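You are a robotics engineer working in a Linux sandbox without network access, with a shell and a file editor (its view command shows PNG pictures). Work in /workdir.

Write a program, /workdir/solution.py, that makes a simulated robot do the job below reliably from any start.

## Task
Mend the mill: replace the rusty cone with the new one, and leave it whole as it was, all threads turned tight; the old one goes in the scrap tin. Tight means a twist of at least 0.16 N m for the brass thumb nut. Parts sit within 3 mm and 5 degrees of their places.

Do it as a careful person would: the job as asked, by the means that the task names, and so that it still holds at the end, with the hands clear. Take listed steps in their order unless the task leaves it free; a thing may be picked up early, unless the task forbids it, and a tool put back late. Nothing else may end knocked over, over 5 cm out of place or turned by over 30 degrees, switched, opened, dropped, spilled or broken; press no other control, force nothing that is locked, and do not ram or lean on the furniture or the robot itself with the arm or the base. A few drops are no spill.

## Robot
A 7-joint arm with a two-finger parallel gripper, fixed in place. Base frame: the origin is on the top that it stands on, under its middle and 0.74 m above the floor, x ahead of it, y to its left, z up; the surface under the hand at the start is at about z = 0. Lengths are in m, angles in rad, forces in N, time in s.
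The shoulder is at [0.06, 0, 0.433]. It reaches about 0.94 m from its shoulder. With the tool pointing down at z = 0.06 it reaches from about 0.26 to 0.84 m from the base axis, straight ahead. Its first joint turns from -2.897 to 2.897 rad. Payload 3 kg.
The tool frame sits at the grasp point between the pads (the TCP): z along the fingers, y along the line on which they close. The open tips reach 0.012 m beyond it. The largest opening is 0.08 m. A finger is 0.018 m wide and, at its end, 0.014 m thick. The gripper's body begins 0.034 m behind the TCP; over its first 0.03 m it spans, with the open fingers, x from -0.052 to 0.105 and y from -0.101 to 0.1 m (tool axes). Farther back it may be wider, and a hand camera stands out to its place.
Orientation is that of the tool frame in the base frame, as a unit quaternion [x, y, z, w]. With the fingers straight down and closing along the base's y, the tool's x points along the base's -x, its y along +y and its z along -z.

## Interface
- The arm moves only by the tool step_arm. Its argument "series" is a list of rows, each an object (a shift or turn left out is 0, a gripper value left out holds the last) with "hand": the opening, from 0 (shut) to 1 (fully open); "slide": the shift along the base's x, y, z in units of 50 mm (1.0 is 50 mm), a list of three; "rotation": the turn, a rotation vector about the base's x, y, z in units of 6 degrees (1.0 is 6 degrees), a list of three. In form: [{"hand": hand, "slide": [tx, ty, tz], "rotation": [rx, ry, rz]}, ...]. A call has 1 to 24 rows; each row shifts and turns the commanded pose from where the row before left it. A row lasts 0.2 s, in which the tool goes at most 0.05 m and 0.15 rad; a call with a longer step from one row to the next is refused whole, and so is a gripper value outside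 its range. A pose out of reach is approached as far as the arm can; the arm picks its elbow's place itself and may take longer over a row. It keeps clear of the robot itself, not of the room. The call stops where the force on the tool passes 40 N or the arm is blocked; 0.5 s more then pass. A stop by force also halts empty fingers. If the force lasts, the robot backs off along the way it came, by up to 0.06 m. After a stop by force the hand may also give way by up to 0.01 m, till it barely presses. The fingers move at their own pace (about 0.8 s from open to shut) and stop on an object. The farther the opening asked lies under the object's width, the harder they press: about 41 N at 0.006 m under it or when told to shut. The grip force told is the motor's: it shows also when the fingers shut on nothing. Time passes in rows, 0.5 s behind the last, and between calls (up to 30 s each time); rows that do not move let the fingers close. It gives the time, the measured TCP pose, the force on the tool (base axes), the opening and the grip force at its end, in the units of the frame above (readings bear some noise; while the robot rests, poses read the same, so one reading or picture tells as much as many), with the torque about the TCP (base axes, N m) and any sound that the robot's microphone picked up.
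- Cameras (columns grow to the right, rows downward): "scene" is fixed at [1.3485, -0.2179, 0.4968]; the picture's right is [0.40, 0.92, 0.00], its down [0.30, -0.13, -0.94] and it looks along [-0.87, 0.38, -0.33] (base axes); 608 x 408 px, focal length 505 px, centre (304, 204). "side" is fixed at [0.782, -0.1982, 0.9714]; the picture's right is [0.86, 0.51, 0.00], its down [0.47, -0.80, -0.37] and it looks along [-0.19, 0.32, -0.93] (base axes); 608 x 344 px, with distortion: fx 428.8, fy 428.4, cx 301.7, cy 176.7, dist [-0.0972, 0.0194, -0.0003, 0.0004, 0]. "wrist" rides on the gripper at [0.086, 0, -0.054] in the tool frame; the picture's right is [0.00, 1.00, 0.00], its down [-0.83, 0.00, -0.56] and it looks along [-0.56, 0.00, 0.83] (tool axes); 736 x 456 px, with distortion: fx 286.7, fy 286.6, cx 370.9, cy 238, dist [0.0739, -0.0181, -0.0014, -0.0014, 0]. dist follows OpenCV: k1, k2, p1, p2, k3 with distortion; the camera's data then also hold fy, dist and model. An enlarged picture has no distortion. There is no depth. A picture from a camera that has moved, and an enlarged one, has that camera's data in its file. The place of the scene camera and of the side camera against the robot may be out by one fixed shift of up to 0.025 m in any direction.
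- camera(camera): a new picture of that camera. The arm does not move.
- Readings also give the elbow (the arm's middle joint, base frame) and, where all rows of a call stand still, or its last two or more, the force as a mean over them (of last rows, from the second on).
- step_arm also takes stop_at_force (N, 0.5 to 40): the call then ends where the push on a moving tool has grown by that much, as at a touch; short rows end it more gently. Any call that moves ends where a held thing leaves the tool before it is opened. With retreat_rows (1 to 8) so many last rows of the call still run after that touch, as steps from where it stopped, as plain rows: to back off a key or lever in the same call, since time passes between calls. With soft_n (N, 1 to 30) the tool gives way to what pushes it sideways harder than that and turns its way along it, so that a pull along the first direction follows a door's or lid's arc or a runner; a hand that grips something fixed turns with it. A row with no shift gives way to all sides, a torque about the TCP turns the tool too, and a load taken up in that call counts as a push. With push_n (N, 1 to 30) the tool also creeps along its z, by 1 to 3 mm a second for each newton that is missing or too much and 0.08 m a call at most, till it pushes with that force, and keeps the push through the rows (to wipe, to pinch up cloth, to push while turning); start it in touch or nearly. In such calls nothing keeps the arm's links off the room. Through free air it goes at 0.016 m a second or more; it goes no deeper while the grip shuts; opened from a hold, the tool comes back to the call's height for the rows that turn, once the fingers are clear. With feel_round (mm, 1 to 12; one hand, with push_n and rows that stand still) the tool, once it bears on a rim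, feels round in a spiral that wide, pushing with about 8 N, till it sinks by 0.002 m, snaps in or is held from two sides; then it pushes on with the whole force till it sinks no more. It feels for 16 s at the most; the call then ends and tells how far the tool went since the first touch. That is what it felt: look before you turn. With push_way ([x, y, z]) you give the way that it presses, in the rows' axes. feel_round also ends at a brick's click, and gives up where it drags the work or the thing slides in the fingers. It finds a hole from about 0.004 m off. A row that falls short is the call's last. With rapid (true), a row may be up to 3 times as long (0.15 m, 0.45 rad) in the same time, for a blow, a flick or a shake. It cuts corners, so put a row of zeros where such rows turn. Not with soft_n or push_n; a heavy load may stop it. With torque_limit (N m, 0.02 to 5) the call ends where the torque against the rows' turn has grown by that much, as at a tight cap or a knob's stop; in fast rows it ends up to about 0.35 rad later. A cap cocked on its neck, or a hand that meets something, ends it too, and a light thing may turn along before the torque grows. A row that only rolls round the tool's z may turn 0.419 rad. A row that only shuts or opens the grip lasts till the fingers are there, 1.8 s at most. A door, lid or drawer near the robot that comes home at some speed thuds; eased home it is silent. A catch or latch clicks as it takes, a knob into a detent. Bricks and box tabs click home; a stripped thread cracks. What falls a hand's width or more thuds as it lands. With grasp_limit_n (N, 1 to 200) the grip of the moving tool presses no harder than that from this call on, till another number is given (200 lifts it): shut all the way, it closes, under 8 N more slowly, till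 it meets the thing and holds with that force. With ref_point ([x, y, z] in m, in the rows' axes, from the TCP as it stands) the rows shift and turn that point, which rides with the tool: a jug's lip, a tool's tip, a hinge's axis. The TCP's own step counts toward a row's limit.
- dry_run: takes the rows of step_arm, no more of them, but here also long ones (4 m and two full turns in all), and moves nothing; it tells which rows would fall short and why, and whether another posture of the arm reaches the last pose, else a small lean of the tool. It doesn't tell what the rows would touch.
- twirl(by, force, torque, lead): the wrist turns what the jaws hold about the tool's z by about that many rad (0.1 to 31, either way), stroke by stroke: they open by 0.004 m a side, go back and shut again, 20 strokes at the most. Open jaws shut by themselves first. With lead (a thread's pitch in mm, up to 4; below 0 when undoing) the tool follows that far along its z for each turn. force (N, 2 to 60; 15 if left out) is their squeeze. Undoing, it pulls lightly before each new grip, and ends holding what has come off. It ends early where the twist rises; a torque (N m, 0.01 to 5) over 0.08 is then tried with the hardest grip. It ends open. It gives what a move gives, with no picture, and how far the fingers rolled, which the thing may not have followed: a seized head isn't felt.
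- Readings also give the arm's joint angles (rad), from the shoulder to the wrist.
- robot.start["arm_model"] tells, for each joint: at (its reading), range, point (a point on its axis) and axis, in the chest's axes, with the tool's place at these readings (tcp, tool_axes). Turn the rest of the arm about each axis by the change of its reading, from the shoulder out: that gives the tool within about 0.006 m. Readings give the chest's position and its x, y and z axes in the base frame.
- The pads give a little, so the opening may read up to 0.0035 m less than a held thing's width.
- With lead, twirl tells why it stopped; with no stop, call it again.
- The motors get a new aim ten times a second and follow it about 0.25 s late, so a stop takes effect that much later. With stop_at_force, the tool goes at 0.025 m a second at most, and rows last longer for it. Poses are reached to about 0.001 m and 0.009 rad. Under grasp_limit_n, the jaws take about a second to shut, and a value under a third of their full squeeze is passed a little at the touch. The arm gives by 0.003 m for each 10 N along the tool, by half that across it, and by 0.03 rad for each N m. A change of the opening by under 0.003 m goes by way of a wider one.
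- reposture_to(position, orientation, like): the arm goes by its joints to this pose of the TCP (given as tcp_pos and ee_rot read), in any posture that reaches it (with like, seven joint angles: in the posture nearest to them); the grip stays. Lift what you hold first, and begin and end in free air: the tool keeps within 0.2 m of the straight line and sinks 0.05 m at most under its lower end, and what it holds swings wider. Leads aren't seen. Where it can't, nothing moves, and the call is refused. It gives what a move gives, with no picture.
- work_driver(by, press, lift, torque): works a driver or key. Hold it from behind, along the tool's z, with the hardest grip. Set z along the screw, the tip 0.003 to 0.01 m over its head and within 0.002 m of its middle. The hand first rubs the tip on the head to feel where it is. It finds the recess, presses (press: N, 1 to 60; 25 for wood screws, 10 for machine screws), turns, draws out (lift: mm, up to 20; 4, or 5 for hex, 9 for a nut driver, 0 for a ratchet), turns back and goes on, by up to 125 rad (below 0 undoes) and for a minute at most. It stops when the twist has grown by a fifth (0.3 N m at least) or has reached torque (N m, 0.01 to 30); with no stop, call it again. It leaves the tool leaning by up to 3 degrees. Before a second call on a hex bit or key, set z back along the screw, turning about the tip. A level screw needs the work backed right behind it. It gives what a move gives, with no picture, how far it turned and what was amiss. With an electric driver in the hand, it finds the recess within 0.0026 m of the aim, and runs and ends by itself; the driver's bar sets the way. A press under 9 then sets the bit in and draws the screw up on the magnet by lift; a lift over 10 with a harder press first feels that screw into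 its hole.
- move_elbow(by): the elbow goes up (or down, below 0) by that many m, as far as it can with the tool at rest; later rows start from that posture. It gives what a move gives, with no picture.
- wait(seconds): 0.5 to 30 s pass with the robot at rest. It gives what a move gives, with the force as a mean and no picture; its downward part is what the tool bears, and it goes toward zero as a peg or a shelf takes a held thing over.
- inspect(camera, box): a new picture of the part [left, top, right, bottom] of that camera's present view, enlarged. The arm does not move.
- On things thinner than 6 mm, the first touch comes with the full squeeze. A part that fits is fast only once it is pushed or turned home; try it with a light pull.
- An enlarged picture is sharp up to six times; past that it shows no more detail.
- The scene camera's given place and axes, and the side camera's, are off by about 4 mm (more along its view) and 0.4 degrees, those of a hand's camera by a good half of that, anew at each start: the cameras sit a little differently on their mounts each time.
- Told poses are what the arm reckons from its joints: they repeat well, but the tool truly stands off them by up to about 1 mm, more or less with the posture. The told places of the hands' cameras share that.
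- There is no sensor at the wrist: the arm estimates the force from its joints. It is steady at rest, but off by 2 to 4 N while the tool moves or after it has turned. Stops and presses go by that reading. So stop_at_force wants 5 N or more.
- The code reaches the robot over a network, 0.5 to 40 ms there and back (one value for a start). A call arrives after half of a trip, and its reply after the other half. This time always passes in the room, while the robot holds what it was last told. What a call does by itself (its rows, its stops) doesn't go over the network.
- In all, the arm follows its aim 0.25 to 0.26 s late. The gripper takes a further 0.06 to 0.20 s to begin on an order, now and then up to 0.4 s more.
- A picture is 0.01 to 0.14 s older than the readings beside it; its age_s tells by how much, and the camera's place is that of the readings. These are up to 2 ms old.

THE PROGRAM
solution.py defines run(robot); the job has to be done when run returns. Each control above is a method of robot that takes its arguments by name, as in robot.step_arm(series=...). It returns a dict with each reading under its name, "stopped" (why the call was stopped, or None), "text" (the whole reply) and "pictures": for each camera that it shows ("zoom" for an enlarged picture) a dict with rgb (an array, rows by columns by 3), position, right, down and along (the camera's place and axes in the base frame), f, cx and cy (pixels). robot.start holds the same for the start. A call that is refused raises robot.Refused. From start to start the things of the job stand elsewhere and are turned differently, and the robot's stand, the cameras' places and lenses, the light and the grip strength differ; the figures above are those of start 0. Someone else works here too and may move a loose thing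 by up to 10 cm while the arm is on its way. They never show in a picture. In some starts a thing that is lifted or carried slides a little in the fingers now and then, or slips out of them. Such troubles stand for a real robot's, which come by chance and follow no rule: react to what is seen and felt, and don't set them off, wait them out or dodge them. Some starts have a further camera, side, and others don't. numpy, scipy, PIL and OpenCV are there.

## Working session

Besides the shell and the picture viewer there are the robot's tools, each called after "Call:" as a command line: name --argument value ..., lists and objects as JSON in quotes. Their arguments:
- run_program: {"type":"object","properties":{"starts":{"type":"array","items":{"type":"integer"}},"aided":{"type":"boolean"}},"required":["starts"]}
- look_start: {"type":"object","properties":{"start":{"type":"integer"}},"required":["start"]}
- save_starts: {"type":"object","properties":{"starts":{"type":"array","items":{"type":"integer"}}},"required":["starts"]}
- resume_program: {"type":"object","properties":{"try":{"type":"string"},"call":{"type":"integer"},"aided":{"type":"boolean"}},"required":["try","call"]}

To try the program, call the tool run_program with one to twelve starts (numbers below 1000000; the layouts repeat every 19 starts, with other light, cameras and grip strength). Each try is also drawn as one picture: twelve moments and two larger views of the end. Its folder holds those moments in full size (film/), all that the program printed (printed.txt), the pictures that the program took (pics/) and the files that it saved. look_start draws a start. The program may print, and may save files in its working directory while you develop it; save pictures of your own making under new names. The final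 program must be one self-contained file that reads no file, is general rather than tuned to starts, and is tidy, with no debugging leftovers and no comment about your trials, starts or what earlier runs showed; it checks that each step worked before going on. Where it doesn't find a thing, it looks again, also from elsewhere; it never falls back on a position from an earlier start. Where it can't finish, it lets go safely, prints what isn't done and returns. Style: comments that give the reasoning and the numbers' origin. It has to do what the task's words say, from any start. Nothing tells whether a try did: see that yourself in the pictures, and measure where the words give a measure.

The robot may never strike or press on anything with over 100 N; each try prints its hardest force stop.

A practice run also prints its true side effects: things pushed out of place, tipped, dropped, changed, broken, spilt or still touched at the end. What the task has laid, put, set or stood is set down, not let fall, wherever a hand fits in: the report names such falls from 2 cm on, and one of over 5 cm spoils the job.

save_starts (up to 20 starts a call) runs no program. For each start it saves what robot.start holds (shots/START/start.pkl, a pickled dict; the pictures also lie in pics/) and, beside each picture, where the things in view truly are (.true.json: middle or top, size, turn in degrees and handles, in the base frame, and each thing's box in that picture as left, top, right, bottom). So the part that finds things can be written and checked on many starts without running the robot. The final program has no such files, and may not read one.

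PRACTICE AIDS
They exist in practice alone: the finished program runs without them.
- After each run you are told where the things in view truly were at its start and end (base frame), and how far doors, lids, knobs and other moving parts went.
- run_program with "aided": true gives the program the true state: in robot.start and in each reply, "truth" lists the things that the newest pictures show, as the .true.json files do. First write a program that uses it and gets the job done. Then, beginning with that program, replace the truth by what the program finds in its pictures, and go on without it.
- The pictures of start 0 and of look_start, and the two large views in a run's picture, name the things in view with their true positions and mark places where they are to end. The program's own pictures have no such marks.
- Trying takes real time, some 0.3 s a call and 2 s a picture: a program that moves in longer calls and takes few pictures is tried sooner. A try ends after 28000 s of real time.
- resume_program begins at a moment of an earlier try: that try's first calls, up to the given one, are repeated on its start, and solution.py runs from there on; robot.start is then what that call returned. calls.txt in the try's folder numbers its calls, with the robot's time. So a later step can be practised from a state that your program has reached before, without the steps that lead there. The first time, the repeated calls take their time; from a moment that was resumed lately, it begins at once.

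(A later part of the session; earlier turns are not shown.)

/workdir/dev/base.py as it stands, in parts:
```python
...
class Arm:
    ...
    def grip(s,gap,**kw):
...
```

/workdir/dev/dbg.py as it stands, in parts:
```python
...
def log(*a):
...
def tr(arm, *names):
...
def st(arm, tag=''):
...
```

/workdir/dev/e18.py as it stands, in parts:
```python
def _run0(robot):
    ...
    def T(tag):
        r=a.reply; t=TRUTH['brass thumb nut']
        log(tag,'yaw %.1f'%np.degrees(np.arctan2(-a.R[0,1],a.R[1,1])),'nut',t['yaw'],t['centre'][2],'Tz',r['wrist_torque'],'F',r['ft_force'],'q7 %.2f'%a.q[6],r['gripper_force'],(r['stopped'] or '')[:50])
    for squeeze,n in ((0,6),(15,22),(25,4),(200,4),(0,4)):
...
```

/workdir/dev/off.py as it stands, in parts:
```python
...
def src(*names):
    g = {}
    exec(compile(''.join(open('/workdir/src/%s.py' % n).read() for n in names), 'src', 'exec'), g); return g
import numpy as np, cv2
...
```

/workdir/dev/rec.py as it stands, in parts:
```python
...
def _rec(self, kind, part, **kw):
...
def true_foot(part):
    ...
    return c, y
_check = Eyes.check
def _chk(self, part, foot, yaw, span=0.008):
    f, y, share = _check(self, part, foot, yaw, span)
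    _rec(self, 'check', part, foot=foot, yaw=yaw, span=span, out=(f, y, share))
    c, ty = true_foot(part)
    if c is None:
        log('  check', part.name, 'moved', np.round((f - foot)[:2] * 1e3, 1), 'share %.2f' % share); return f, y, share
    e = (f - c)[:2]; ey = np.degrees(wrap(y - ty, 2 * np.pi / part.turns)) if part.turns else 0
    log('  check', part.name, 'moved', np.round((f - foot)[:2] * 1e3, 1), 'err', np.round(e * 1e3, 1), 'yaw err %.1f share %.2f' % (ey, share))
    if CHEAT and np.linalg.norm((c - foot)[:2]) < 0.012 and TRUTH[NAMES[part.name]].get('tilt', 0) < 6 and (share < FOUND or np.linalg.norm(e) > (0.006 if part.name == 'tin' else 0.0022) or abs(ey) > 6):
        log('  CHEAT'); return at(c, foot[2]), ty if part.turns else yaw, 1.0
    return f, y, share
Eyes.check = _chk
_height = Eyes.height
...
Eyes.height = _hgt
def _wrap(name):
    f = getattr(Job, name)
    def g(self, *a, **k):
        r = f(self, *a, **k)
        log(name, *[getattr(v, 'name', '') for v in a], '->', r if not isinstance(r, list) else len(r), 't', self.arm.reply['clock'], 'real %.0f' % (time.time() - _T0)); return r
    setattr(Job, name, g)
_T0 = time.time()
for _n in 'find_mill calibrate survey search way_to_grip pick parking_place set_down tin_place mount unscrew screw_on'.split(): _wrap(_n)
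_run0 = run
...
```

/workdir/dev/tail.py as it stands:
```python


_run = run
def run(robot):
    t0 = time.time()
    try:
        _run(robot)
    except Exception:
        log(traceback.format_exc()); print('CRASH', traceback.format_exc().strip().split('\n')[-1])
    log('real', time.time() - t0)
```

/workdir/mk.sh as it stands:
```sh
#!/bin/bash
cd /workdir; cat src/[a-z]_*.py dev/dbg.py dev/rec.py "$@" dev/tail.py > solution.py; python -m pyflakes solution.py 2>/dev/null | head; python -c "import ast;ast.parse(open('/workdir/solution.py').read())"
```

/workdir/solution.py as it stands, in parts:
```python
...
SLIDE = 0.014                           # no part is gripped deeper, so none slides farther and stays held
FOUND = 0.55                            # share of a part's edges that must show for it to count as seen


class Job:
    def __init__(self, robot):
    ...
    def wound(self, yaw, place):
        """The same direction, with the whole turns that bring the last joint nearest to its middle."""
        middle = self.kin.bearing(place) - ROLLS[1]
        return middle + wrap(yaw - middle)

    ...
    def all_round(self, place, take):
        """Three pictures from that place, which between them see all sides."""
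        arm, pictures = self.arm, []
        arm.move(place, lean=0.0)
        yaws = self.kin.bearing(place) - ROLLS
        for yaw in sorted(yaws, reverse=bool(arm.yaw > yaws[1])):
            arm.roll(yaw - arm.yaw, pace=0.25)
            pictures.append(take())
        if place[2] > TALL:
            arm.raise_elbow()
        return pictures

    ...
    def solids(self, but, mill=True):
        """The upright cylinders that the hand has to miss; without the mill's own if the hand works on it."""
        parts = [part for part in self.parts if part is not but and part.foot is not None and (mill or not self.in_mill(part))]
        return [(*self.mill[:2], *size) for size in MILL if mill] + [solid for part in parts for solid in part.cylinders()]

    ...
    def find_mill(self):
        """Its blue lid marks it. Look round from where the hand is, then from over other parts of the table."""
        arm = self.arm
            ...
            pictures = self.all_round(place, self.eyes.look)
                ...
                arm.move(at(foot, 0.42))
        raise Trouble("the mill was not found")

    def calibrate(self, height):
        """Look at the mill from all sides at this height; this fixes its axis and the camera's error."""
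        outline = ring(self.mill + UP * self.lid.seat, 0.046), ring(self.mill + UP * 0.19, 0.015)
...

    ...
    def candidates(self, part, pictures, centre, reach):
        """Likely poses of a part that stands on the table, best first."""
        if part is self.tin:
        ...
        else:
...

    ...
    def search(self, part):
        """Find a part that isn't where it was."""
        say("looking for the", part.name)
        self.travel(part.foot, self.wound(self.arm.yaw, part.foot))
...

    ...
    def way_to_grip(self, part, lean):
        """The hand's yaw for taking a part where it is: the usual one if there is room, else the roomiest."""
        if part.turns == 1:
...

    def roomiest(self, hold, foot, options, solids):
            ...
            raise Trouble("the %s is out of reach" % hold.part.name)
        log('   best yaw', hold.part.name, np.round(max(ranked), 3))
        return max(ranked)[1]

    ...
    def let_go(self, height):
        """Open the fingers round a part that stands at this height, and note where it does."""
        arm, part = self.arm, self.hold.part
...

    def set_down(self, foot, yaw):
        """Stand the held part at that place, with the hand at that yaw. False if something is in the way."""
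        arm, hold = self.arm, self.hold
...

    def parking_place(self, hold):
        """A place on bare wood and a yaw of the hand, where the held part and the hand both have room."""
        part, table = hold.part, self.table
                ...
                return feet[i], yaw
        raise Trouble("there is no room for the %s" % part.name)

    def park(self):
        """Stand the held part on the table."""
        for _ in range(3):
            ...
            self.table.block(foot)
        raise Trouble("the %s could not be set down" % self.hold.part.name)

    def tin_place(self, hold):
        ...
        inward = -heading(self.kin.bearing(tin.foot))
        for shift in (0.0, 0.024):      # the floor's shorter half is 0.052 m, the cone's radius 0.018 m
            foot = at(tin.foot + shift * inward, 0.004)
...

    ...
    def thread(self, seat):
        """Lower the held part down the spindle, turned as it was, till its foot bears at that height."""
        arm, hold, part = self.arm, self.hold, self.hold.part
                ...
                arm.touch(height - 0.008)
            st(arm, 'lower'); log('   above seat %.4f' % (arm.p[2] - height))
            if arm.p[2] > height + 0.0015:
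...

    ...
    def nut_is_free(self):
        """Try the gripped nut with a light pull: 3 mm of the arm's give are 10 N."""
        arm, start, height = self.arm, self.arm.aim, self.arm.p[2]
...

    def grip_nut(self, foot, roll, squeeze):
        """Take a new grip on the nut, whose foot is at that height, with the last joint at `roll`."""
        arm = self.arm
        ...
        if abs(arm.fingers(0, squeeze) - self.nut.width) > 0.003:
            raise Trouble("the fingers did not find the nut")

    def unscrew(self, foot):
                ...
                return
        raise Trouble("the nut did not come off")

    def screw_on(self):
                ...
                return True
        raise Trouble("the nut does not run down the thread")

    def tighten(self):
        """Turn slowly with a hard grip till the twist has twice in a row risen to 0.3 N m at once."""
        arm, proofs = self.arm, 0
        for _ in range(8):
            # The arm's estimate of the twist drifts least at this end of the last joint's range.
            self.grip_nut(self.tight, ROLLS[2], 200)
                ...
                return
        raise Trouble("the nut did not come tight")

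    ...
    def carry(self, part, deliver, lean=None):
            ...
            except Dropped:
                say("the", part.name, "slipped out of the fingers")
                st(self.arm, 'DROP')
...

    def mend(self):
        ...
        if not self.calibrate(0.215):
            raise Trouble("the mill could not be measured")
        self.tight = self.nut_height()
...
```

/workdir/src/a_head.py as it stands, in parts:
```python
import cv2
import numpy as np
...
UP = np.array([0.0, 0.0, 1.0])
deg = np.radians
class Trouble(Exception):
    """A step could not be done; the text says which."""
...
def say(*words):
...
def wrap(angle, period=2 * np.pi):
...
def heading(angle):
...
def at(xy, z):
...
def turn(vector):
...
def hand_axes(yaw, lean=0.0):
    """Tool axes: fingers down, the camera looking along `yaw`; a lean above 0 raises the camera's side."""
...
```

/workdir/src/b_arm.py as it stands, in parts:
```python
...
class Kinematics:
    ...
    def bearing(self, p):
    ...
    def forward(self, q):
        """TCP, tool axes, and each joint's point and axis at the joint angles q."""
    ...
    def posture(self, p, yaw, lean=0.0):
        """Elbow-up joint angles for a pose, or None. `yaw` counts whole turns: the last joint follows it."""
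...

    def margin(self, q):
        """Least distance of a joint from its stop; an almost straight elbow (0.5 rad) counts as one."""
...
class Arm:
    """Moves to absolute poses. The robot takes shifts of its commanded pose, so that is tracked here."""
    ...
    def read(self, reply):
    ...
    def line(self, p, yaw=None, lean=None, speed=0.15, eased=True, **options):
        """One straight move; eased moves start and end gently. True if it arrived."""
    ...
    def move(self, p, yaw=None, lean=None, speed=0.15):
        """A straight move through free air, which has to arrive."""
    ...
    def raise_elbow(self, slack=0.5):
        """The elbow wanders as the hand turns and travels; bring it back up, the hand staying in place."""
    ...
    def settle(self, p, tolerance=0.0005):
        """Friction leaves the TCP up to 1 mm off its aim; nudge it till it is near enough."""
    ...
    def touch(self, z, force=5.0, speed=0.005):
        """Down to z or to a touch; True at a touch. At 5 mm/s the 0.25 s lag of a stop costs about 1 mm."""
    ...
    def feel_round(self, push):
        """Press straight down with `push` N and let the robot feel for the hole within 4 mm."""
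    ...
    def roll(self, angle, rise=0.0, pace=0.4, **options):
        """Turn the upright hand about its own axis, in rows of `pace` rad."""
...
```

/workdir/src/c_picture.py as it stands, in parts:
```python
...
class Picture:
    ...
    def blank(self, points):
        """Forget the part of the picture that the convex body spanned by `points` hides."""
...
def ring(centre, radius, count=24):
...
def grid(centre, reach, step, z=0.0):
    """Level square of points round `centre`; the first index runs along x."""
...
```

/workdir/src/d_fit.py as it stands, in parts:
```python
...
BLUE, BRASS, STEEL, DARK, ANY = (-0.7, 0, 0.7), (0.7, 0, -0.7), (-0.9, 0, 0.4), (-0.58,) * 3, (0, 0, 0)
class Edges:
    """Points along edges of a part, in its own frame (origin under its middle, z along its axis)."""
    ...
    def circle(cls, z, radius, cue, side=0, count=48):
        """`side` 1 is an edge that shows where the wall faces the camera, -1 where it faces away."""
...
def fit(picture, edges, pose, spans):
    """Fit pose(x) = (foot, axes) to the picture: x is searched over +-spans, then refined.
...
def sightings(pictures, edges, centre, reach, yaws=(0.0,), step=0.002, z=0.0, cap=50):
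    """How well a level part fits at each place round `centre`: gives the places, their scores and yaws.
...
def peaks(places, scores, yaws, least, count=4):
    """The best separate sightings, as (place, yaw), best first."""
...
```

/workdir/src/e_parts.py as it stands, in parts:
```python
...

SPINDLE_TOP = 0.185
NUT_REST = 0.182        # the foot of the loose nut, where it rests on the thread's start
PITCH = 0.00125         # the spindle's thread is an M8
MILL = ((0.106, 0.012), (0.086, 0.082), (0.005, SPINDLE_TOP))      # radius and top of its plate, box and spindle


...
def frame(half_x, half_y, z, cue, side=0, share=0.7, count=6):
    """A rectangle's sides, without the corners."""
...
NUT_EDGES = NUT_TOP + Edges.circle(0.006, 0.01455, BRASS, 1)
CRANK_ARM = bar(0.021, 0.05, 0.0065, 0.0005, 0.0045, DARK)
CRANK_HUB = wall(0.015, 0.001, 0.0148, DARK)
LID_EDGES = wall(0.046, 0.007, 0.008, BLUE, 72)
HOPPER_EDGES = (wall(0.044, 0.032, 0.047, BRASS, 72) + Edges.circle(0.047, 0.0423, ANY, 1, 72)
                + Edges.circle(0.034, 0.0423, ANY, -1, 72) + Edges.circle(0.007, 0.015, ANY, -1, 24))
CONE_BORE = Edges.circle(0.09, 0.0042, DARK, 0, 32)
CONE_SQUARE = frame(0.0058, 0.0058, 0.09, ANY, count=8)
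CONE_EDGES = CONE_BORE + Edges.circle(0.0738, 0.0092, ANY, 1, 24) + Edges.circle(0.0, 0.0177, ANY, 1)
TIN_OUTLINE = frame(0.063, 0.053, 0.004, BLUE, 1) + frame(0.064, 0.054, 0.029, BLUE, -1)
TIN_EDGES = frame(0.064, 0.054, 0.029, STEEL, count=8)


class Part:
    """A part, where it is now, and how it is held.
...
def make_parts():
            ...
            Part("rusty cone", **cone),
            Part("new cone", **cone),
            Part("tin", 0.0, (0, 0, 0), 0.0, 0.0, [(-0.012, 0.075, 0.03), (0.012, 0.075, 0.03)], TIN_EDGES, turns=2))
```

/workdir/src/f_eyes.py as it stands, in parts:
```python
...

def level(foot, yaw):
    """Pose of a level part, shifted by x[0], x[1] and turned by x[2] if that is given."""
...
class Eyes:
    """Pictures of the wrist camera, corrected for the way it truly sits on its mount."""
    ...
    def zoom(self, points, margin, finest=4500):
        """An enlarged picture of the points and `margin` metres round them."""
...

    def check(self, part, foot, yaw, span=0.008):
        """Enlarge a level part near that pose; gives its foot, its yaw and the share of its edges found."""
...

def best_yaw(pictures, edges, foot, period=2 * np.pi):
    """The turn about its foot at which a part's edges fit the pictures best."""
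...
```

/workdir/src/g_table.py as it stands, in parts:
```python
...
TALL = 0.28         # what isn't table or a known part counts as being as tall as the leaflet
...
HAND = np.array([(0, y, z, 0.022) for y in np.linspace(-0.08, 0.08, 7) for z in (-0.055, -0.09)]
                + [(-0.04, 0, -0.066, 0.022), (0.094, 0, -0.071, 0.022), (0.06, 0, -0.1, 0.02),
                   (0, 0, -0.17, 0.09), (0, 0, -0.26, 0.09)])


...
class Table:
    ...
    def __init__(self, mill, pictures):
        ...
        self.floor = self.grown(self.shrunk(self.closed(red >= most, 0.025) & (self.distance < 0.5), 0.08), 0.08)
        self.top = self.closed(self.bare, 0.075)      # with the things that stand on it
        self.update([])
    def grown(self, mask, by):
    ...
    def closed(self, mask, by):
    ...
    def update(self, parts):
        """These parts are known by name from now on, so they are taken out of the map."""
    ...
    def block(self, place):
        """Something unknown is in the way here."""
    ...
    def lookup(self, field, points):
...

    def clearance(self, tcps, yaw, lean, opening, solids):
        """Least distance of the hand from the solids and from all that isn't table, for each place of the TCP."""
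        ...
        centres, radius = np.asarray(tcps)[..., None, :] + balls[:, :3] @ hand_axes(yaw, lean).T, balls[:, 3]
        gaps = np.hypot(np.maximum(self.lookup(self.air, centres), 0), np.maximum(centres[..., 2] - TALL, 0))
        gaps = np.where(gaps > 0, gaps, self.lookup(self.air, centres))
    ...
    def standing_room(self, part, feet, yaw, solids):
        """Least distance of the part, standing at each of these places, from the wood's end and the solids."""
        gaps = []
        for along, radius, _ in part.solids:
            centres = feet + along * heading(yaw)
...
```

```bash
cd /workdir && python - <<'E'
import re
def sub(f,a,b,n=1):
    s=open(f).read(); assert a in s,(f,a); open(f,'w').write(s.replace(a,b,n))
f='src/e_parts.py'
sub(f,"MILL = ((0.106, 0.012), (0.086, 0.082), (0.005, SPINDLE_TOP))      # radius and top of its plate, box and spindle\n","")
sub(f,'''CONE_SQUARE = frame(0.0058, 0.0058, 0.09, ANY, count=8)
CONE_EDGES = CONE_BORE + Edges.circle(0.0738, 0.0092, ANY, 1, 24) + Edges.circle(0.0, 0.0177, ANY, 1)
''','')
sub(f,"TIN_EDGES = frame(0.064, 0.054, 0.029, STEEL, count=8)\n","TIN_EDGES = frame(0.064, 0.054, 0.029, STEEL, count=8)\nBODY_EDGES = frame(0.075, 0.075, 0.012, ANY, count=10) + frame(0.059, 0.059, 0.078, ANY, count=10)\n")
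s=open(f).read(); s=s[:s.index('class Part:')]
s+='''def block(half_x, half_y, height):
    """Five upright cylinders that cover a box: one in the middle and one in each corner."""
    corner = 0.3 * min(half_x, half_y)
    return [(0, 0, min(half_x, half_y) + 0.002, height)] + [(i * (half_x - corner), j * (half_y - corner), 1.42 * corner, height)
                                                            for i in (-1, 1) for j in (-1, 1)]


class Part:
    """A thing of the job, where it is now, and how it is held.

    solids: upright cylinders (x, y, radius, height) that contain it.  turns: how many of its yaws look alike (0: round).
    seat: height of its foot in the mill.  grip: the TCP in its own frame.  width: the opening read there.
    opening: of the fingers round it.  lean: of the hand that holds it.
    """

    def __init__(self, name, solids, edges, turns=0, seat=0.0, grip=(0, 0, 0), width=0.0, opening=0.0, lean=0.0):
        self.name, self.solids, self.edges, self.turns = name, np.array(solids), edges, turns
        self.seat, self.grip, self.width, self.opening, self.lean = seat, np.array(grip), width, opening, lean
        self.foot, self.yaw, self.twist = None, 0.0, 0.0

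    def cylinders(self):
        """Its solids in the room, as (x, y, radius, top)."""
        return [(*(self.foot + turn(UP * self.yaw) @ (x, y, 0))[:2], radius, self.foot[2] + height)
                for x, y, radius, height in self.solids]

    def hulls(self):
        """The same as clouds of points."""
        return [np.vstack([ring((x, y, z), radius, 12) for z in (self.foot[2], top)]) for x, y, radius, top in self.cylinders()]


class Hold:
    """How a part sits in the hand: with the hand at `lean` it is level, and turned by `twist` against the hand."""

    def __init__(self, part, lean, twist=0.0):
        self.part, self.grip, self.lean, self.twist = part, part.grip.copy(), lean, twist

    def tcp(self, foot, yaw):
        return foot + turn(UP * yaw) @ self.grip

    def foot(self, tcp, yaw):
        return tcp - turn(UP * yaw) @ self.grip


def make_parts():
    # The finger tips reach 0.012 m past the TCP: each grip keeps them 1.5 mm or more off what lies below.
    # The hopper is wider than the hand opens. Its rim is pinched, with a lean that keeps the palm off the spindle.
    # A cone is held by its round shaft, as deep as the palm allows over the spindle.
    cone = dict(solids=[(0, 0, 0.018, 0.09)], edges=CONE_BORE, seat=0.083, grip=(0, 0, 0.075), width=0.018, opening=0.034)
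    crank = [(0, 0, 0.015, 0.016), (0.026, 0, 0.011, 0.005), (0.046, 0, 0.011, 0.005), (0.07, 0, 0.013, 0.04)]
    return (Part("nut", [(0, 0, 0.015, 0.016)], NUT_EDGES, 0, 0.174, (0, 0, 0.014), 0.029, 0.045),
            Part("crank", crank, CRANK_HUB + CRANK_ARM, 1, 0.157, (0, 0, 0.014), 0.029, 0.045),
            Part("lid", [(0, 0, 0.015, 0.023), (0, 0, 0.046, 0.009)], LID_EDGES, 0, 0.134, (0, 0, 0.023), 0.029, 0.048),
            Part("hopper", [(0, 0, 0.044, 0.047)], HOPPER_EDGES, 0, 0.093, (0.0018, -0.0425, 0.0475), 0.004, 0.016, deg(45)),
            Part("rusty cone", **cone),
            Part("new cone", **cone),
            Part("tin", block(0.066, 0.056, 0.03), TIN_EDGES, 2),
            Part("mill", block(0.075, 0.075, 0.012) + block(0.06, 0.06, 0.08) + [(0, 0, 0.005, SPINDLE_TOP)], BODY_EDGES, 4))
'''
open(f,'w').write(s)

f='src/f_eyes.py'
s=open(f).read(); i=s.index('    def check(self'); k=s.index('def best_yaw')
s=s[:i]+'''    def check(self, part, span):
        """Enlarge a level part within `span` of where it is taken to be. If it is there, note its exact pose."""
        picture = self.zoom(part.foot + part.edges.points @ turn(UP * part.yaw).T, span + 0.008)
        x, share = fit(picture, part.edges, level(part.foot, part.yaw), [span, span] + [0.12] * bool(part.turns))
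        self.share = share
        if share >= FOUND:
            part.foot, part.yaw = part.foot + at(x, 0), part.yaw + sum(x[2:])
        return share >= FOUND


'''+s[k:]
s=s.replace('''def level(foot, yaw):''','''FOUND = 0.55        # share of a part's edges that must show for it to count as seen


def level(foot, yaw):''')
open(f,'w').write(s)

f='src/g_table.py'
sub(f,"(0, 0, -0.17, 0.09), (0, 0, -0.26, 0.09)])\n",'''(0, 0, -0.15, 0.06), (0, 0, -0.22, 0.07)])


def hand_balls(tcps, yaw, lean, opening):
    """Middles and radii of the balls that make up the hand and its fingers, for each place of the TCP."""
    fingers = [(0, side * (opening / 2 + y), z, 0.011) for side in (-1, 1) for y, z in ((0.005, 0.002), (0.016, -0.022))]
    balls = np.vstack([HAND, fingers])
    return np.asarray(tcps)[..., None, :] + balls[:, :3] @ hand_axes(yaw, lean).T, balls[:, 3]
''')
s=open(f).read(); i=s.index('    def clearance('); k=s.index('        gaps = np.hypot(np.maximum(self.lookup')
s=s[:i]+'''    def clearance(self, centres, radius, solids):
        """Least distance of a set of balls from the solids and from all that isn't table."""
'''+s[k:]
s=s.replace("for along, radius, _ in part.solids:","for along, _, radius, _ in part.solids:")
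open(f,'w').write(s)

sub('src/b_arm.py','''    def margin(self, q):''','''    def forearm(self, q):
        """Middles and radius of balls along the forearm, from the wrist to the elbow."""
        points = self.forward(q)[2]
        return np.linspace(points[4], points[3], 5), 0.07

    def margin(self, q):''')
E
cat > src/h_job.py <<'E'


# ---------------------------------------------------------------------------------------------
# The job
# ---------------------------------------------------------------------------------------------

ROLLS = np.array([1.3, -0.8, -2.9])     # ends and middle of the last joint's range, kept 0.7 rad off its stops
STROKE = ROLLS[0] - ROLLS[2]
LEAD = PITCH * STROKE / (2 * np.pi)
SLIDE = 0.012       # a part may have slid this far down in the fingers; the crank caught on the cone stands 0.016 m high
TIPS = 0.0125       # how far the finger tips reach past the TCP


class Job:
    def __init__(self, robot):
        self.robot, self.arm = robot, Arm(robot)
        self.eyes, self.kin = Eyes(robot, self.arm), self.arm.kin
        self.parts = make_parts()
        self.nut, self.crank, self.lid, self.hopper, self.rusty, self.new, self.tin, self.body = self.parts
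        self.mill, self.mill_yaw, self.table, self.hold = None, 0.0, None, None

    # ----- Getting about -----

    def wound(self, yaw, place):
        """The same direction, with the whole turns that bring the last joint nearest to its middle."""
        middle = self.kin.bearing(place) - ROLLS[1]
        return middle + wrap(yaw - middle)

    def in_mill(self, part):
        return part.foot is not None and np.linalg.norm((part.foot - self.mill)[:2]) < 0.008

    def others(self, but):
        return [part for part in self.parts if part is not but and part.foot is not None]

    def solids(self, but, mill=True):
        """The upright cylinders that the hand has to miss; without the mill's own if the hand works on it."""
        return [solid for part in self.others(but) if mill or not self.in_mill(part) for solid in part.cylinders()]

    def judge(self, hold, foot, yaw, solids):
        """The room of hand and forearm with the part at `foot`, and the joints' margin there and above it."""
        tcp = hold.tcp(foot, yaw)
        postures = [self.kin.posture(at(tcp, z), yaw, hold.lean) for z in (tcp[2], TALL)]
        if any(q is None for q in postures):
            return -np.inf, 0.0
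        balls = hand_balls(tcp, yaw, hold.lean, hold.part.opening), self.kin.forearm(postures[0])
        return min(self.table.clearance(*some, solids) for some in balls), min(map(self.kin.margin, postures))

    def travel(self, place, yaw, lean=0.0):
        """Straight up, then across to above `place`, as low as lets the hand and its load clear everything."""
        arm, hangs = self.arm, self.hold.grip[2] if self.arm.holding else 0.0
        height = max(0.245, SPINDLE_TOP + 0.02 + hangs)
        way = np.linspace([*at(arm.aim, height), arm.yaw, arm.lean], [*at(place, height), yaw, lean], 16)
        if (self.table.lookup(self.table.air, way).min() < 0.09
                or min(self.table.clearance(*hand_balls(pose[:3], *pose[3:], 0.05), []) for pose in way) < 0.02):
            height = TALL + 0.02 + hangs
        if arm.aim[2] < height - 0.002:
            arm.move(at(arm.aim, height), speed=0.08)
        arm.move(at(place, height), yaw, lean)
        arm.raise_elbow()

    def all_round(self, place, take):
        """Three pictures from that place, which between them see all sides."""
        arm, pictures = self.arm, []
        arm.move(place, lean=0.0)
        yaws = self.kin.bearing(place) - ROLLS
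        for yaw in sorted(yaws, reverse=bool(arm.yaw > yaws[1])):
            arm.roll(yaw - arm.yaw, pace=0.25)
            pictures.append(take())
        if place[2] > TALL:
            arm.raise_elbow()
        return pictures

    # ----- Finding things -----

    def find_mill(self):
        """Its blue lid marks it. Look round from where the hand is, then from over other parts of the table."""
        arm = self.arm
        for place in [arm.aim] + [at(self.kin.shoulder + 0.5 * heading(way), 0.42) for way in (0, 0.7, -0.7)]:
            pictures = self.all_round(place, self.eyes.look)
            found = sightings(pictures, LID_EDGES[::3], place, 0.55, step=0.004, z=self.lid.seat, cap=30)
            for foot, _ in peaks(*found, least=0.4, count=2):
                self.mill, self.views = at(foot, 0), []
                arm.move(at(foot, arm.aim[2]), self.wound(arm.yaw, foot))
                if self.calibrate(0.29):
                    return
                arm.move(at(foot, 0.42))
        raise Trouble("the mill was not found")

    def calibrate(self, height):
        """Look at the mill from all sides at this height; this fixes its axis and the camera's error."""
        outline = ring(self.mill + UP * self.lid.seat, 0.046), ring(self.mill + UP * 0.19, 0.015)
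        self.views += self.all_round(at(self.mill, height), lambda: self.eyes.zoom(np.vstack(outline), 0.012))
        axis = self.eyes.calibrate(self.views, self.mill + UP * self.nut.seat, self.mill + UP * self.lid.seat)
        if axis is None:
            return False
        self.mill = self.body.foot = at(axis, 0)
        self.mill_yaw = best_yaw(self.views[:3], CRANK_ARM, self.mill + UP * self.crank.seat)
        for part in self.parts[:5]:
            part.foot, part.yaw = self.mill + UP * part.seat, self.mill_yaw
        return True

    def blanked(self, pictures, but=None):
        """The pictures without the things whose places are known. The tin stays, as things may lie in it."""
        for picture in pictures:
            for hull in [hull for part in self.others(but) if part is not self.tin for hull in part.hulls()]:
                picture.blank(hull)
        return pictures

    def candidates(self, part, pictures, centre, reach):
        """Likely poses of a part that stands on the table, best first."""
        if part is self.tin:
            places, scores, yaws = sightings(pictures, TIN_OUTLINE, centre, reach, np.arange(0, np.pi, deg(10)), 0.006, cap=20)
        elif part.edges is CONE_BORE:
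            places, scores, yaws = sightings(pictures, CONE_BORE[::2], centre, reach, cap=120)
        else:
            yaws = np.arange(0, 2 * np.pi, deg(10)) if part.turns else (0.0,)
            places, scores, yaws = sightings(pictures, part.edges[::3], centre, reach, yaws, 0.003, cap=30)
        return peaks(places, scores * self.table.lookup(self.table.top, places), yaws, least=0.4, count=2)

    def survey(self):
        """Find and measure the mill, map the table, and find the tin and the new cone on it."""
        self.find_mill()
        pictures = self.all_round(at(self.mill, 0.42), self.eyes.look)
        self.body.yaw = best_yaw(pictures, BODY_EDGES, self.mill, np.pi / 2)
        self.table = Table(self.mill, self.blanked(pictures))
        for part in (self.tin, self.new):
            found = self.candidates(part, pictures, self.mill, 0.48)
            part.foot, part.yaw = found[0] if found else (None, 0.0)
            self.find(part, lambda: found or self.glance(part), self.mill)
        self.table.update([self.tin, self.new])
        self.travel(self.mill, self.arm.yaw)
        self.arm.fingers(0.05)
        if not self.calibrate(0.215):
            raise Trouble("the mill could not be measured")

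    def whereabouts(self, part, place):
        """Poses at which a part lost near `place` may be. When they are used up it looks again, from elsewhere."""
        arm, shoulder = self.arm, at(self.kin.shoulder, 0)
        ways = self.kin.bearing(self.mill) + np.arange(4) * np.pi / 2
        for index, centre in enumerate([place, place, self.mill] + [self.mill + 0.2 * heading(way) for way in ways]):
            # The hand turns all round between 0.42 and 0.66 m from the shoulder's axis.
            stand = shoulder + heading(self.kin.bearing(centre)) * np.clip(np.linalg.norm(at(centre, 0) - shoulder), 0.42, 0.66)
            self.travel(stand, self.wound(arm.yaw, stand))
            if index:
                pictures, reach = self.all_round(at(stand, 0.42), self.eyes.look), 0.3
            else:
                pictures, reach = self.all_round(at(stand, 0.33), lambda: self.eyes.zoom(ring(at(centre, 0), 0.15), 0)), 0.15
            # What falls near the spindle mostly lands on it again. Whether it has is felt with the fingers.
            spindle = []
            if part is not self.tin and index == (0 if np.linalg.norm((place - self.mill)[:2]) < 0.08 else 2):
                foot = self.mill + UP * (NUT_REST if part is self.nut else part.seat)
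                spindle = [(foot, best_yaw(pictures, CRANK_ARM, foot) if part is self.crank else part.yaw)]
            yield from spindle + self.candidates(part, self.blanked(pictures, part), centre, reach)

    def find(self, part, confirm, place=None):
        """Try `confirm` with the part where it was last seen, then wherever it may be."""
        if part.foot is not None:
            if confirm():
                return
            place = part.foot
        say("looking for the", part.name)
        for part.foot, part.yaw in self.whereabouts(part, place):
            if confirm():
                return
        part.foot = None
        raise Trouble("the %s was not found in a pose in which it can be taken" % part.name)

    def glance(self, part):
        """Look at a thing from above; True if it is where it is taken to be."""
        place = part.foot - 0.05 * heading(self.kin.bearing(part.foot))
        self.travel(place, self.kin.bearing(place))
        return self.eyes.check(part, 0.015)

    # ----- Picking up and setting down -----

    def roomiest(self, hold, foot, options, solids):
        """Of these (yaw, cost) for the hand with the part at `foot`, the best for room and for the joints; or None."""
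        ranked = []
        for yaw, cost in options:
            yaw = self.wound(yaw, foot)
            room, ease = self.judge(hold, foot, yaw, solids)
            if ease:
                ranked.append((min(room, 0.025) + 0.04 * min(ease, 0.6) - 0.002 * cost, yaw))
        log('   best yaw', hold.part.name, ranked and np.round(max(ranked), 3))
        return max(ranked)[1] if ranked else None

    def way_to_grip(self, hold):
        """The hand's yaw for taking a part where it is: the usual one if there is room, else the roomiest."""
        part = hold.part
        if part.turns:
            options = [(part.yaw + turned, turned / 2) for turned in (0, np.pi)]
        else:
            options = [(part.yaw - part.twist + turned, turned and 3) for turned in np.arange(24) * deg(15)]
        return self.roomiest(hold, part.foot, options, self.solids(part, not self.in_mill(part)))

    def pick(self, part, lean):
        """Take the part from where it is taken to be. False if it isn't there."""
        arm, hold = self.arm, Hold(part, lean)
        yaw = self.way_to_grip(hold)
        if yaw is None:
            return False
        self.travel(hold.tcp(part.foot, yaw), yaw, lean)
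        arm.fingers(part.opening)
        # Loose things get moved, so look on the way down: from 0.1 m, then with the tips just clear of it.
        for above, span in () if self.in_mill(part) else ((0.1, 0.012), (0.035, 0.004)):
            arm.move(hold.tcp(part.foot, yaw) + UP * above, yaw, speed=0.1)
            seen = part.yaw
            if not self.eyes.check(part, span):
                return False
            yaw += part.yaw - seen
        tcp = hold.tcp(part.foot, yaw)
        arm.move(tcp + UP * 0.035, yaw, speed=0.1)
        if arm.touch(tcp[2], force=8, speed=0.015):
            if arm.p[2] > tcp[2] + 0.006:
                return False
            tcp = at(tcp, arm.p[2] + 0.002)
        arm.settle(tcp)
        if abs(arm.fingers(0) - part.width) > 0.003:
            arm.fingers(part.opening)
            return False
        hold.twist = part.twist = wrap(part.yaw - yaw)
        self.hold, arm.holding, part.foot = hold, part, None
        return True

    def let_go(self, height):
        """Open the fingers round a part that stands at this height, and note where it does."""
        arm, part = self.arm, self.hold.part
        part.foot, part.yaw = at(self.hold.foot(arm.p, arm.yaw), height), arm.yaw + self.hold.twist
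        arm.fingers(part.opening)

    def set_down(self, foot, yaw):
        """Stand the held part at that place, with the hand at that yaw. False if something is in the way."""
        arm, hold = self.arm, self.hold
        tcp = hold.tcp(foot, yaw)
        self.travel(tcp, yaw, hold.lean)
        arm.move(tcp + UP * 0.05, speed=0.1)
        if arm.touch(tcp[2] + SLIDE + 0.007, force=8, speed=0.02) or not arm.touch(tcp[2] - 0.008):
            return False
        self.let_go(foot[2])
        return True

    def parking_place(self, hold):
        """A place on bare wood and a yaw of the hand, where the held part and the hand both have room."""
        part, table = hold.part, self.table
        feet = grid(self.mill, 0.34, 0.015).reshape(-1, 3)
        feet = feet[table.lookup(table.room, feet) > 0.02]
        feet = feet[table.lookup(table.air, np.linspace(feet, self.mill, 12)).min(0) > 0.04]
        # Near the mill is best, but away from the table's edge and from the cone, which a nudge would topple.
        merit = 0.1 * np.minimum(table.lookup(table.room, feet), 0.08) - 0.06 * np.linalg.norm(feet - self.mill, axis=1)
        if self.new.foot is not None and not self.in_mill(self.new):
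            merit += 0.07 * np.minimum(np.linalg.norm(feet - self.new.foot, axis=1), 0.18)
        solids, ranked = self.solids(part), []
        for way in np.arange(12) * deg(30):
            tcps = hold.tcp(feet, way)
            room = np.minimum(table.clearance(*hand_balls(tcps, way, hold.lean, part.opening + 0.01), solids),
                              table.standing_room(part, feet, way + hold.twist, solids) - 0.005)
            # The joints are at ease with the wrist (0.2 m behind the TCP) 0.42 to 0.7 m from the shoulder's axis.
            wrists = tcps - 0.2 * hand_axes(way, hold.lean)[:, 2] - self.kin.shoulder
            strain = np.maximum(np.abs(np.linalg.norm(wrists[:, :2], axis=1) - 0.56) - 0.14, 0)
            scores = np.minimum(room, 0.025) + merit - 0.2 * strain
            ranked += [(scores[i], i, way) for i in np.flatnonzero((room > 0.008) & (strain < 0.08))]
        for _, i, way in sorted(ranked, reverse=True):
            yaw = self.wound(way, feet[i])
            if abs(self.kin.bearing(feet[i]) - yaw - ROLLS[1]) < STROKE / 2:
                room, ease = self.judge(hold, feet[i], yaw, solids)
                if room > 0.008 and ease > 0.2:
                    return feet[i], yaw
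        raise Trouble("there is no room for the %s" % part.name)

    def park(self):
        """Stand the held part on the table."""
        for _ in range(3):
            foot, yaw = self.parking_place(self.hold)
            if self.set_down(foot, yaw):
                return True
            self.table.block(foot)
        raise Trouble("the %s could not be set down" % self.hold.part.name)

    def carry(self, part, deliver, lean=None):
        """Take a part and deliver it, again if it slips out on the way. Gives what `deliver` gives."""
        lost = None
        for _ in range(6):
            try:
                if not self.arm.holding:
                    self.find(part, lambda: self.pick(part, part.lean if lean is None else lean), lost)
                return deliver()
            except Dropped:
                say("the", part.name, "slipped out of the fingers")
                st(self.arm, 'DROP')
                part.yaw, lost = self.arm.yaw + self.hold.twist, self.hold.foot(self.arm.p, self.arm.yaw)
        raise Trouble("the %s keeps slipping out of the fingers" % part.name)

    # ----- The scrap tin -----

    def tin_place(self, hold):
        """A place on the tin's floor, as near its middle as the arm's reach allows, and the hand's yaw; or None."""
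        tin, ranked = self.tin, []
        inward = -heading(self.kin.bearing(tin.foot))
        for shift in (0.0, 0.024):      # the floor's shorter half is 0.052 m, the cone's radius 0.018 m
            foot = at(tin.foot + shift * inward, 0.004)
            for yaw in self.kin.bearing(foot) - np.linspace(ROLLS[0], ROLLS[2], 15):
                room, ease = self.judge(hold, foot, yaw, self.solids(hold.part))
                if room > 0.005:
                    ranked.append((min(room, 0.03) + 0.04 * min(ease, 0.7) - 0.2 * shift, tuple(foot), yaw))
        return (np.array(max(ranked)[1]), max(ranked)[2]) if ranked else None

    def into_tin(self):
        """Stand the held cone in the tin. False if the tin isn't where it was, or too far for this hold."""
        place = self.tin_place(self.hold)
        if place:
            self.travel(self.hold.tcp(*place), place[1], self.hold.lean)
            place = self.eyes.check(self.tin, 0.015) and self.tin_place(self.hold)
        return bool(place) and self.set_down(*place)

    def scrap(self):
        """Take the rusty cone out, with the lean of the hand that the tin's place asks for, and stand it in the tin."""
        for _ in range(3):
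            leans = [lean for lean in deg([0, -15, -30]) if self.tin_place(Hold(self.rusty, lean))]
            if not leans:
                raise Trouble("the hand has no room at the tin")
            if self.carry(self.rusty, self.into_tin, leans[0]):
                return
            self.carry(self.rusty, self.park)
            self.find(self.tin, lambda: self.glance(self.tin))
            self.table.update([self.tin])
        raise Trouble("the rusty cone could not be set down in the tin")

    # ----- Work on the mill -----

    def thread(self, seat):
        """Lower the held part down the spindle, turned as it was, till its foot bears at that height."""
        arm, hold, part = self.arm, self.hold, self.hold.part
        turns = np.arange(part.turns or 24) * 2 * np.pi / (part.turns or 24)
        options = [(self.mill_yaw - hold.twist + turned, 8 * bool(turned and not part.turns)) for turned in turns]
        yaw = self.roomiest(hold, at(self.mill, seat), options, self.solids(part, mill=False))
        if yaw is None:
            return False
        above, height = hold.tcp(at(self.mill, SPINDLE_TOP + 0.018), yaw), seat + hold.grip[2]
        self.travel(above, yaw, hold.lean)
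        arm.move(above, speed=0.08)
        arm.settle(above)
        felt = np.inf
        for _ in range(4):
            if arm.p[2] < height + 0.005 or not arm.touch(height + 0.004, force=7, speed=0.008):
                arm.touch(height - 0.008)
            st(arm, 'lower'); log('   above seat %.4f' % (arm.p[2] - height))
            # A part that has slid down in the fingers is seated with the hand still high: it sinks no more.
            if arm.p[2] < height + 0.0015 or felt - 0.0015 < arm.p[2] < height + SLIDE:
                self.let_go(seat)
                return True
            felt = arm.p[2]
            arm.feel_round(10)
            st(arm, 'feel'); log('   above seat %.4f' % (arm.p[2] - height))
        arm.line(at(above, arm.p[2] + 0.002), yaw, speed=0.02)
        return False

    def height_of(self, part):
        """The height of the foot of the topmost part, felt with a finger tip on each side of the spindle."""
        arm, top = self.arm, part.seat + part.solids[0][3]
        arm.move(at(arm.aim, max(arm.aim[2], top + 0.03)), speed=0.05)
        arm.move(at(self.mill, top + 0.03), lean=0.0)
        arm.fingers(0.022)      # the square's corners pass between the tips, and the 0.03 m knobs don't
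        arm.touch(top + TIPS - 0.006)
        height = part.seat + arm.p[2] - TIPS - top
        st(arm, 'top'); log('   above seat %.4f' % (height - part.seat), part.name)
        arm.move(arm.aim + UP * 0.002, speed=0.02)
        return height

    def square_cone(self):
        """The cone turns freely. Pinch its square, which stands out of the lid, to face the crank's way."""
        arm = self.arm
        yaw = arm.yaw + wrap(self.mill_yaw - arm.yaw, np.pi / 2)
        for askew in (0.0, 0.5, -0.5):      # pads that meet the corners don't turn it
            arm.roll(yaw + askew - arm.yaw)
            flats = abs(arm.fingers(0, 20) - 0.013) < 0.0012
            st(arm, 'square'); tr(arm, 'new cone')
            if flats:
                arm.roll(yaw - arm.yaw, pace=0.2)
            arm.fingers(0.024)
            if flats:
                return True
        return False

    def mount(self):
        """Put the held part on its seat, and make sure that it is there."""
        part = self.hold.part
        if not self.thread(part.seat):
            return False
        if part is self.crank:
            self.arm.move(at(self.mill, 0.215), speed=0.05)
            part.yaw = best_yaw([self.eyes.zoom(np.vstack(part.hulls()), 0.01)], CRANK_ARM, self.mill + UP * part.seat)
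            log('   crank yaw', np.degrees(wrap(part.yaw - self.mill_yaw))); tr(self.arm, 'crank')
            return abs(wrap(part.yaw - self.mill_yaw)) < deg(3.5) and abs(self.height_of(part) - part.seat) < 0.002
        # The lid lies right only on a seated hopper, and the square shows only on a seated cone.
        return part is not self.lid or (abs(self.height_of(part) - part.seat) < 0.002 and self.square_cone())

    def build(self):
        """Put the parts on the spindle. What doesn't seat comes off again, with the part that it sits on."""
        stack, level = [self.new, self.hopper, self.lid, self.crank], 0
        for _ in range(14):
            if self.carry(stack[level], self.mount):
                level += 1
                if level == len(stack):
                    return
                continue
            say("the", stack[level].name, "did not seat")
            self.carry(stack[level], self.park)
            if level > 1:
                level -= 1
                self.carry(stack[level], self.park)
        raise Trouble("the %s does not seat" % stack[level].name)

    def nut_is_free(self):
        """Try the gripped nut with a light pull: 3 mm of the arm's give are 10 N."""
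        arm, start, height = self.arm, self.arm.aim, self.arm.p[2]
        arm.line(at(start, height + 0.003), speed=0.01)
        st(arm, 'pull')
        if arm.p[2] > height + 0.002:
            return True
        arm.line(start, speed=0.02)
        return False

    def grip_nut(self, foot, roll, squeeze):
        """Take a new grip on the nut, whose foot is at that height, with the last joint at `roll`."""
        arm = self.arm
        arm.fingers(0.038)
        arm.roll(self.kin.bearing(self.mill) - roll - arm.yaw)
        arm.move(at(self.mill, foot + self.nut.grip[2]), speed=0.03)
        arm.settle(arm.aim, 0.001)
        if abs(arm.fingers(0, squeeze) - self.nut.width) > 0.003:
            raise Trouble("the fingers did not find the nut")

    def unscrew(self):
        """Note how low the tight nut sits, then turn it off, stroke by stroke, and end holding it."""
        arm, nut = self.arm, self.nut
        foot = self.tight = self.height_of(nut)
        for stroke in range(14):
            self.grip_nut(foot, ROLLS[0], 30 if stroke else 200)
            arm.roll(STROKE, LEAD)
            foot = min(foot + LEAD, NUT_REST)
            if foot > NUT_REST - 0.001 and self.nut_is_free():
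                arm.fingers(0)
                self.hold, arm.holding, nut.foot = Hold(nut, 0.0), nut, None
                return
        raise Trouble("the nut did not come off")

    def screw_on(self):
        """Set the nut on the spindle and run it down with a light grip, which slips at some 0.2 N m."""
        arm, nut = self.arm, self.nut
        for _ in range(3):
            if self.carry(nut, lambda: self.thread(NUT_REST)):
                break
            self.carry(nut, self.park)
        else:
            raise Trouble("the nut does not go on the spindle")
        foot = NUT_REST
        for _ in range(3):
            while foot > self.tight - LEAD / 2:
                self.grip_nut(max(foot, self.tight), ROLLS[2], 15)
                arm.roll(-STROKE, -LEAD, pace=0.3)
                foot -= LEAD
            arm.fingers(0.038)
            foot = self.height_of(nut)
            if foot < self.tight + 0.0006:
                return
        raise Trouble("the nut does not run down the thread")

    def tighten(self):
        """Turn slowly with a hard grip till the twist has twice in a row risen to 0.3 N m at once."""
        arm, proofs = self.arm, 0
        for _ in range(8):
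            # The arm's estimate of the twist drifts least at this end of the last joint's range.
            self.grip_nut(self.tight, ROLLS[2], 200)
            yaw = arm.yaw
            arm.roll(-1.2, pace=0.05, torque_limit=0.3)
            st(arm, 'tighten'); tr(arm, 'nut', 'crank'); log('   rolled', yaw - arm.yaw, arm.reply['wrist_torque'])
            proofs = proofs + 1 if "torque" in (arm.reply["stopped"] or "") and yaw - arm.yaw < 0.6 else 0
            if proofs == 2:
                arm.fingers(0.045)
                if abs(self.height_of(self.nut) - self.tight) < 0.0006:
                    return
        raise Trouble("the nut did not come tight")

    # ----- The steps -----

    def take_apart(self):
        self.unscrew()
        for part in (self.nut, self.crank, self.lid, self.hopper):
            self.carry(part, self.park)

    def steps(self):
        return [("finding the mill, the tin and the new cone", self.survey),
                ("taking off the nut, the crank, the lid and the hopper", self.take_apart),
                ("putting the rusty cone in the tin", self.scrap),
                ("fitting the new cone, the hopper, the lid and the crank", self.build),
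                ("screwing the nut on", self.screw_on),
                ("tightening the nut", self.tighten)]

    def stand_clear(self):
        """Set down what is held, failing that right where the hand is, and take the open hand up and away."""
        arm = self.arm
        with suppress(Trouble, self.robot.Refused):
            if arm.holding:
                self.park()
        with suppress(Trouble, self.robot.Refused):
            if arm.holding:
                arm.touch(0.0, speed=0.01)
        with suppress(Trouble, self.robot.Refused):
            arm.fingers(arm.gap + 0.012)
            arm.move(at(arm.aim, max(arm.aim[2], 0.35)), speed=0.08)


def run(robot):
    job = Job(robot)
    steps = job.steps()
    try:
        while steps:
            steps[0][1]()
            steps.pop(0)
        say("The mill is mended, its nut is tight, and the rusty cone stands in the tin.")
    except (Trouble, robot.Refused) as trouble:
        say("Stopped: %s. Not done: %s." % (trouble, "; ".join(words for words, _ in steps)))
    job.stand_clear()
E
sed -i 's/^import cv2$/from contextlib import suppress\n\nimport cv2/' src/a_head.py
python - <<'E'
s=open('/workdir/dev/rec.py').read()
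i=s.index('_check = Eyes.check'); k=s.index('def _wrap')
s=s[:i]+'''_check = Eyes.check
def _chk(self, part, span):
    foot, yaw = part.foot, part.yaw
    ok = _check(self, part, span); f, y, share = part.foot, part.yaw, self.share
    _rec(self, 'check', part, foot=foot, yaw=yaw, span=span, out=(f, y, share))
    c, ty = true_foot(part)
    if c is None:
        log('  check', part.name, 'moved', np.round((f - foot)[:2] * 1e3, 1), 'share %.2f' % share); return ok
    e = (f - c)[:2]; ey = np.degrees(wrap(y - ty, 2 * np.pi / part.turns)) if part.turns else 0
    log('  check', part.name, 'moved', np.round((f - foot)[:2] * 1e3, 1), 'err', np.round(e * 1e3, 1), 'yaw err %.1f share %.2f' % (ey, share))
    return ok
Eyes.check = _chk
'''+s[k:]
s=s.replace("'find_mill calibrate survey search way_to_grip pick parking_place set_down tin_place mount unscrew screw_on'","'find_mill calibrate survey candidates pick parking_place set_down tin_place mount unscrew screw_on'")
s=s.replace("r if not isinstance(r, list) else len(r)","r")
open('/workdir/dev/rec.py','w').write(s)
E
./mk.sh; grep -n "def roll" -A7 src/b_arm.py
```

```text
174:    def roll(self, angle, rise=0.0, pace=0.4, **options):
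175-        """Turn the upright hand about its own axis, in rows of `pace` rad."""
176-        share = np.linspace(0, 1, int(np.ceil(abs(angle) / pace)) + 1)[1:]
177-        poses = [(self.aim + UP * rise * s, turn(UP * angle * s) @ self.aim_R) for s in share]
178-        self.yaw += angle
179-        return self.send(poses, **options)
180-
181-    def fingers(self, gap, squeeze=200):
```

```bash
cd /workdir && cat > /tmp/ed.py <<'E'
def sub(f,a,b,n=1):
    f='/workdir/src/'+f+'.py' if '/' not in f else f
    s=open(f).read(); assert a in s,(f,a); open(f,'w').write(s.replace(a,b,n))
E
python - <<'E'
import sys; sys.path.insert(0,'/tmp')
from ed import sub
f='h_job'
sub(f,'''SLIDE = 0.012       # a part may have slid this far down in the fingers; the crank caught on the cone stands 0.016 m high
TIPS = 0.0125       # how far the finger tips reach past the TCP
''','')
sub('e_parts',"SPINDLE_TOP = 0.185\n","TIPS = 0.0125           # how far the finger tips reach past the TCP\nSPINDLE_TOP = 0.185\n")
sub('e_parts',"        self.foot, self.yaw, self.twist = None, 0.0, 0.0\n","""        self.height = self.solids[0, 3]
        self.depth = self.height - self.grip[2] + TIPS      # it can slide this far in the fingers before it is lost
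        self.foot, self.yaw, self.twist = None, 0.0, 0.0
""")
sub(f,'''        arm, hangs = self.arm, self.hold.grip[2] if self.arm.holding else 0.0
        height = max(0.245, SPINDLE_TOP + 0.02 + hangs)''','''        arm, hangs = self.arm, self.hold.grip[2] + self.hold.part.depth if self.arm.holding else 0.0
        height = max(0.245, SPINDLE_TOP + 0.008 + hangs)''')
sub(f,"height = TALL + 0.02 + hangs","height = TALL + max(0.02, hangs)")
sub(f,'''    def all_round(self''','''    def stand_over(self, place):
        """Go as near above that place as lets the hand turn all round: 0.42 to 0.66 m from the shoulder's axis."""
        bearing, shoulder = self.kin.bearing(place), self.kin.shoulder
        self.travel(shoulder + heading(bearing) * np.clip(np.linalg.norm((place - shoulder)[:2]), 0.42, 0.66), bearing)
        return self.arm.aim

    def all_round(self''')
sub(f,'''            part.foot, part.yaw = found[0] if found else (None, 0.0)
            self.find(part, lambda: found or self.glance(part), self.mill)
        self.table.update([self.tin, self.new])
        self.travel(self.mill, self.arm.yaw)
''','''            if found:
                part.foot, part.yaw = found[0]
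            self.find(part, lambda: self.glance(part), self.mill)
        self.table.update([self.tin, self.new])
        self.travel(self.mill, self.kin.bearing(self.mill) - ROLLS[1])
''')
sub(f,'''        arm, shoulder = self.arm, at(self.kin.shoulder, 0)
''','')
sub(f,'''            # The hand turns all round between 0.42 and 0.66 m from the shoulder's axis.
            stand = shoulder + heading(self.kin.bearing(centre)) * np.clip(np.linalg.norm(at(centre, 0) - shoulder), 0.42, 0.66)
            self.travel(stand, self.wound(arm.yaw, stand))
''','''            stand = self.stand_over(centre)
''')
sub(f,'''        for part.foot, part.yaw in self.whereabouts(part, place):
            if confirm():''','''        for pose in self.whereabouts(part, place):
            part.foot, part.yaw = pose
            if confirm():''')
sub(f,'''        place = part.foot - 0.05 * heading(self.kin.bearing(part.foot))
        self.travel(place, self.kin.bearing(place))
''','''        self.stand_over(part.foot)
''')
sub(f,"tcp[2] + SLIDE + 0.007","tcp[2] + hold.part.depth + 0.005")
sub(f,"at(self.mill, SPINDLE_TOP + 0.018)","at(self.mill, SPINDLE_TOP + part.depth + 0.003)")
sub(f,"< height + SLIDE:","< height + part.depth - 0.003:")
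sub(f,'''        arm, top = self.arm, part.seat + part.solids[0][3]
''','''        arm, top, middle = self.arm, part.seat + part.height, self.kin.bearing(self.mill) - ROLLS[1]
''')
sub(f,"arm.move(at(self.mill, top + 0.03), lean=0.0)","arm.move(at(self.mill, top + 0.03), middle + wrap(self.mill_yaw - middle, np.pi / 2), 0.0)")
sub(f,'''        arm = self.arm
        yaw = arm.yaw + wrap(self.mill_yaw - arm.yaw, np.pi / 2)
''','''        arm = self.arm
        yaw = arm.yaw + wrap(self.mill_yaw - arm.yaw, np.pi / 2)
''')
sub('g_table',"self.top = self.closed(self.bare, 0.075)      # with the things that stand on it","self.top = self.grown(self.closed(self.bare, 0.075), 0.015)      # with the things that stand on it")
E
grep -n "self.top" src/g_table.py; ./mk.sh
```

```text
51:        self.top = self.grown(self.closed(self.bare, 0.075), 0.015)      # with the things that stand on it
69:            self.bare |= (np.linalg.norm(self.cells - [x, y, 0], axis=-1) < radius + 0.02) & self.top
```

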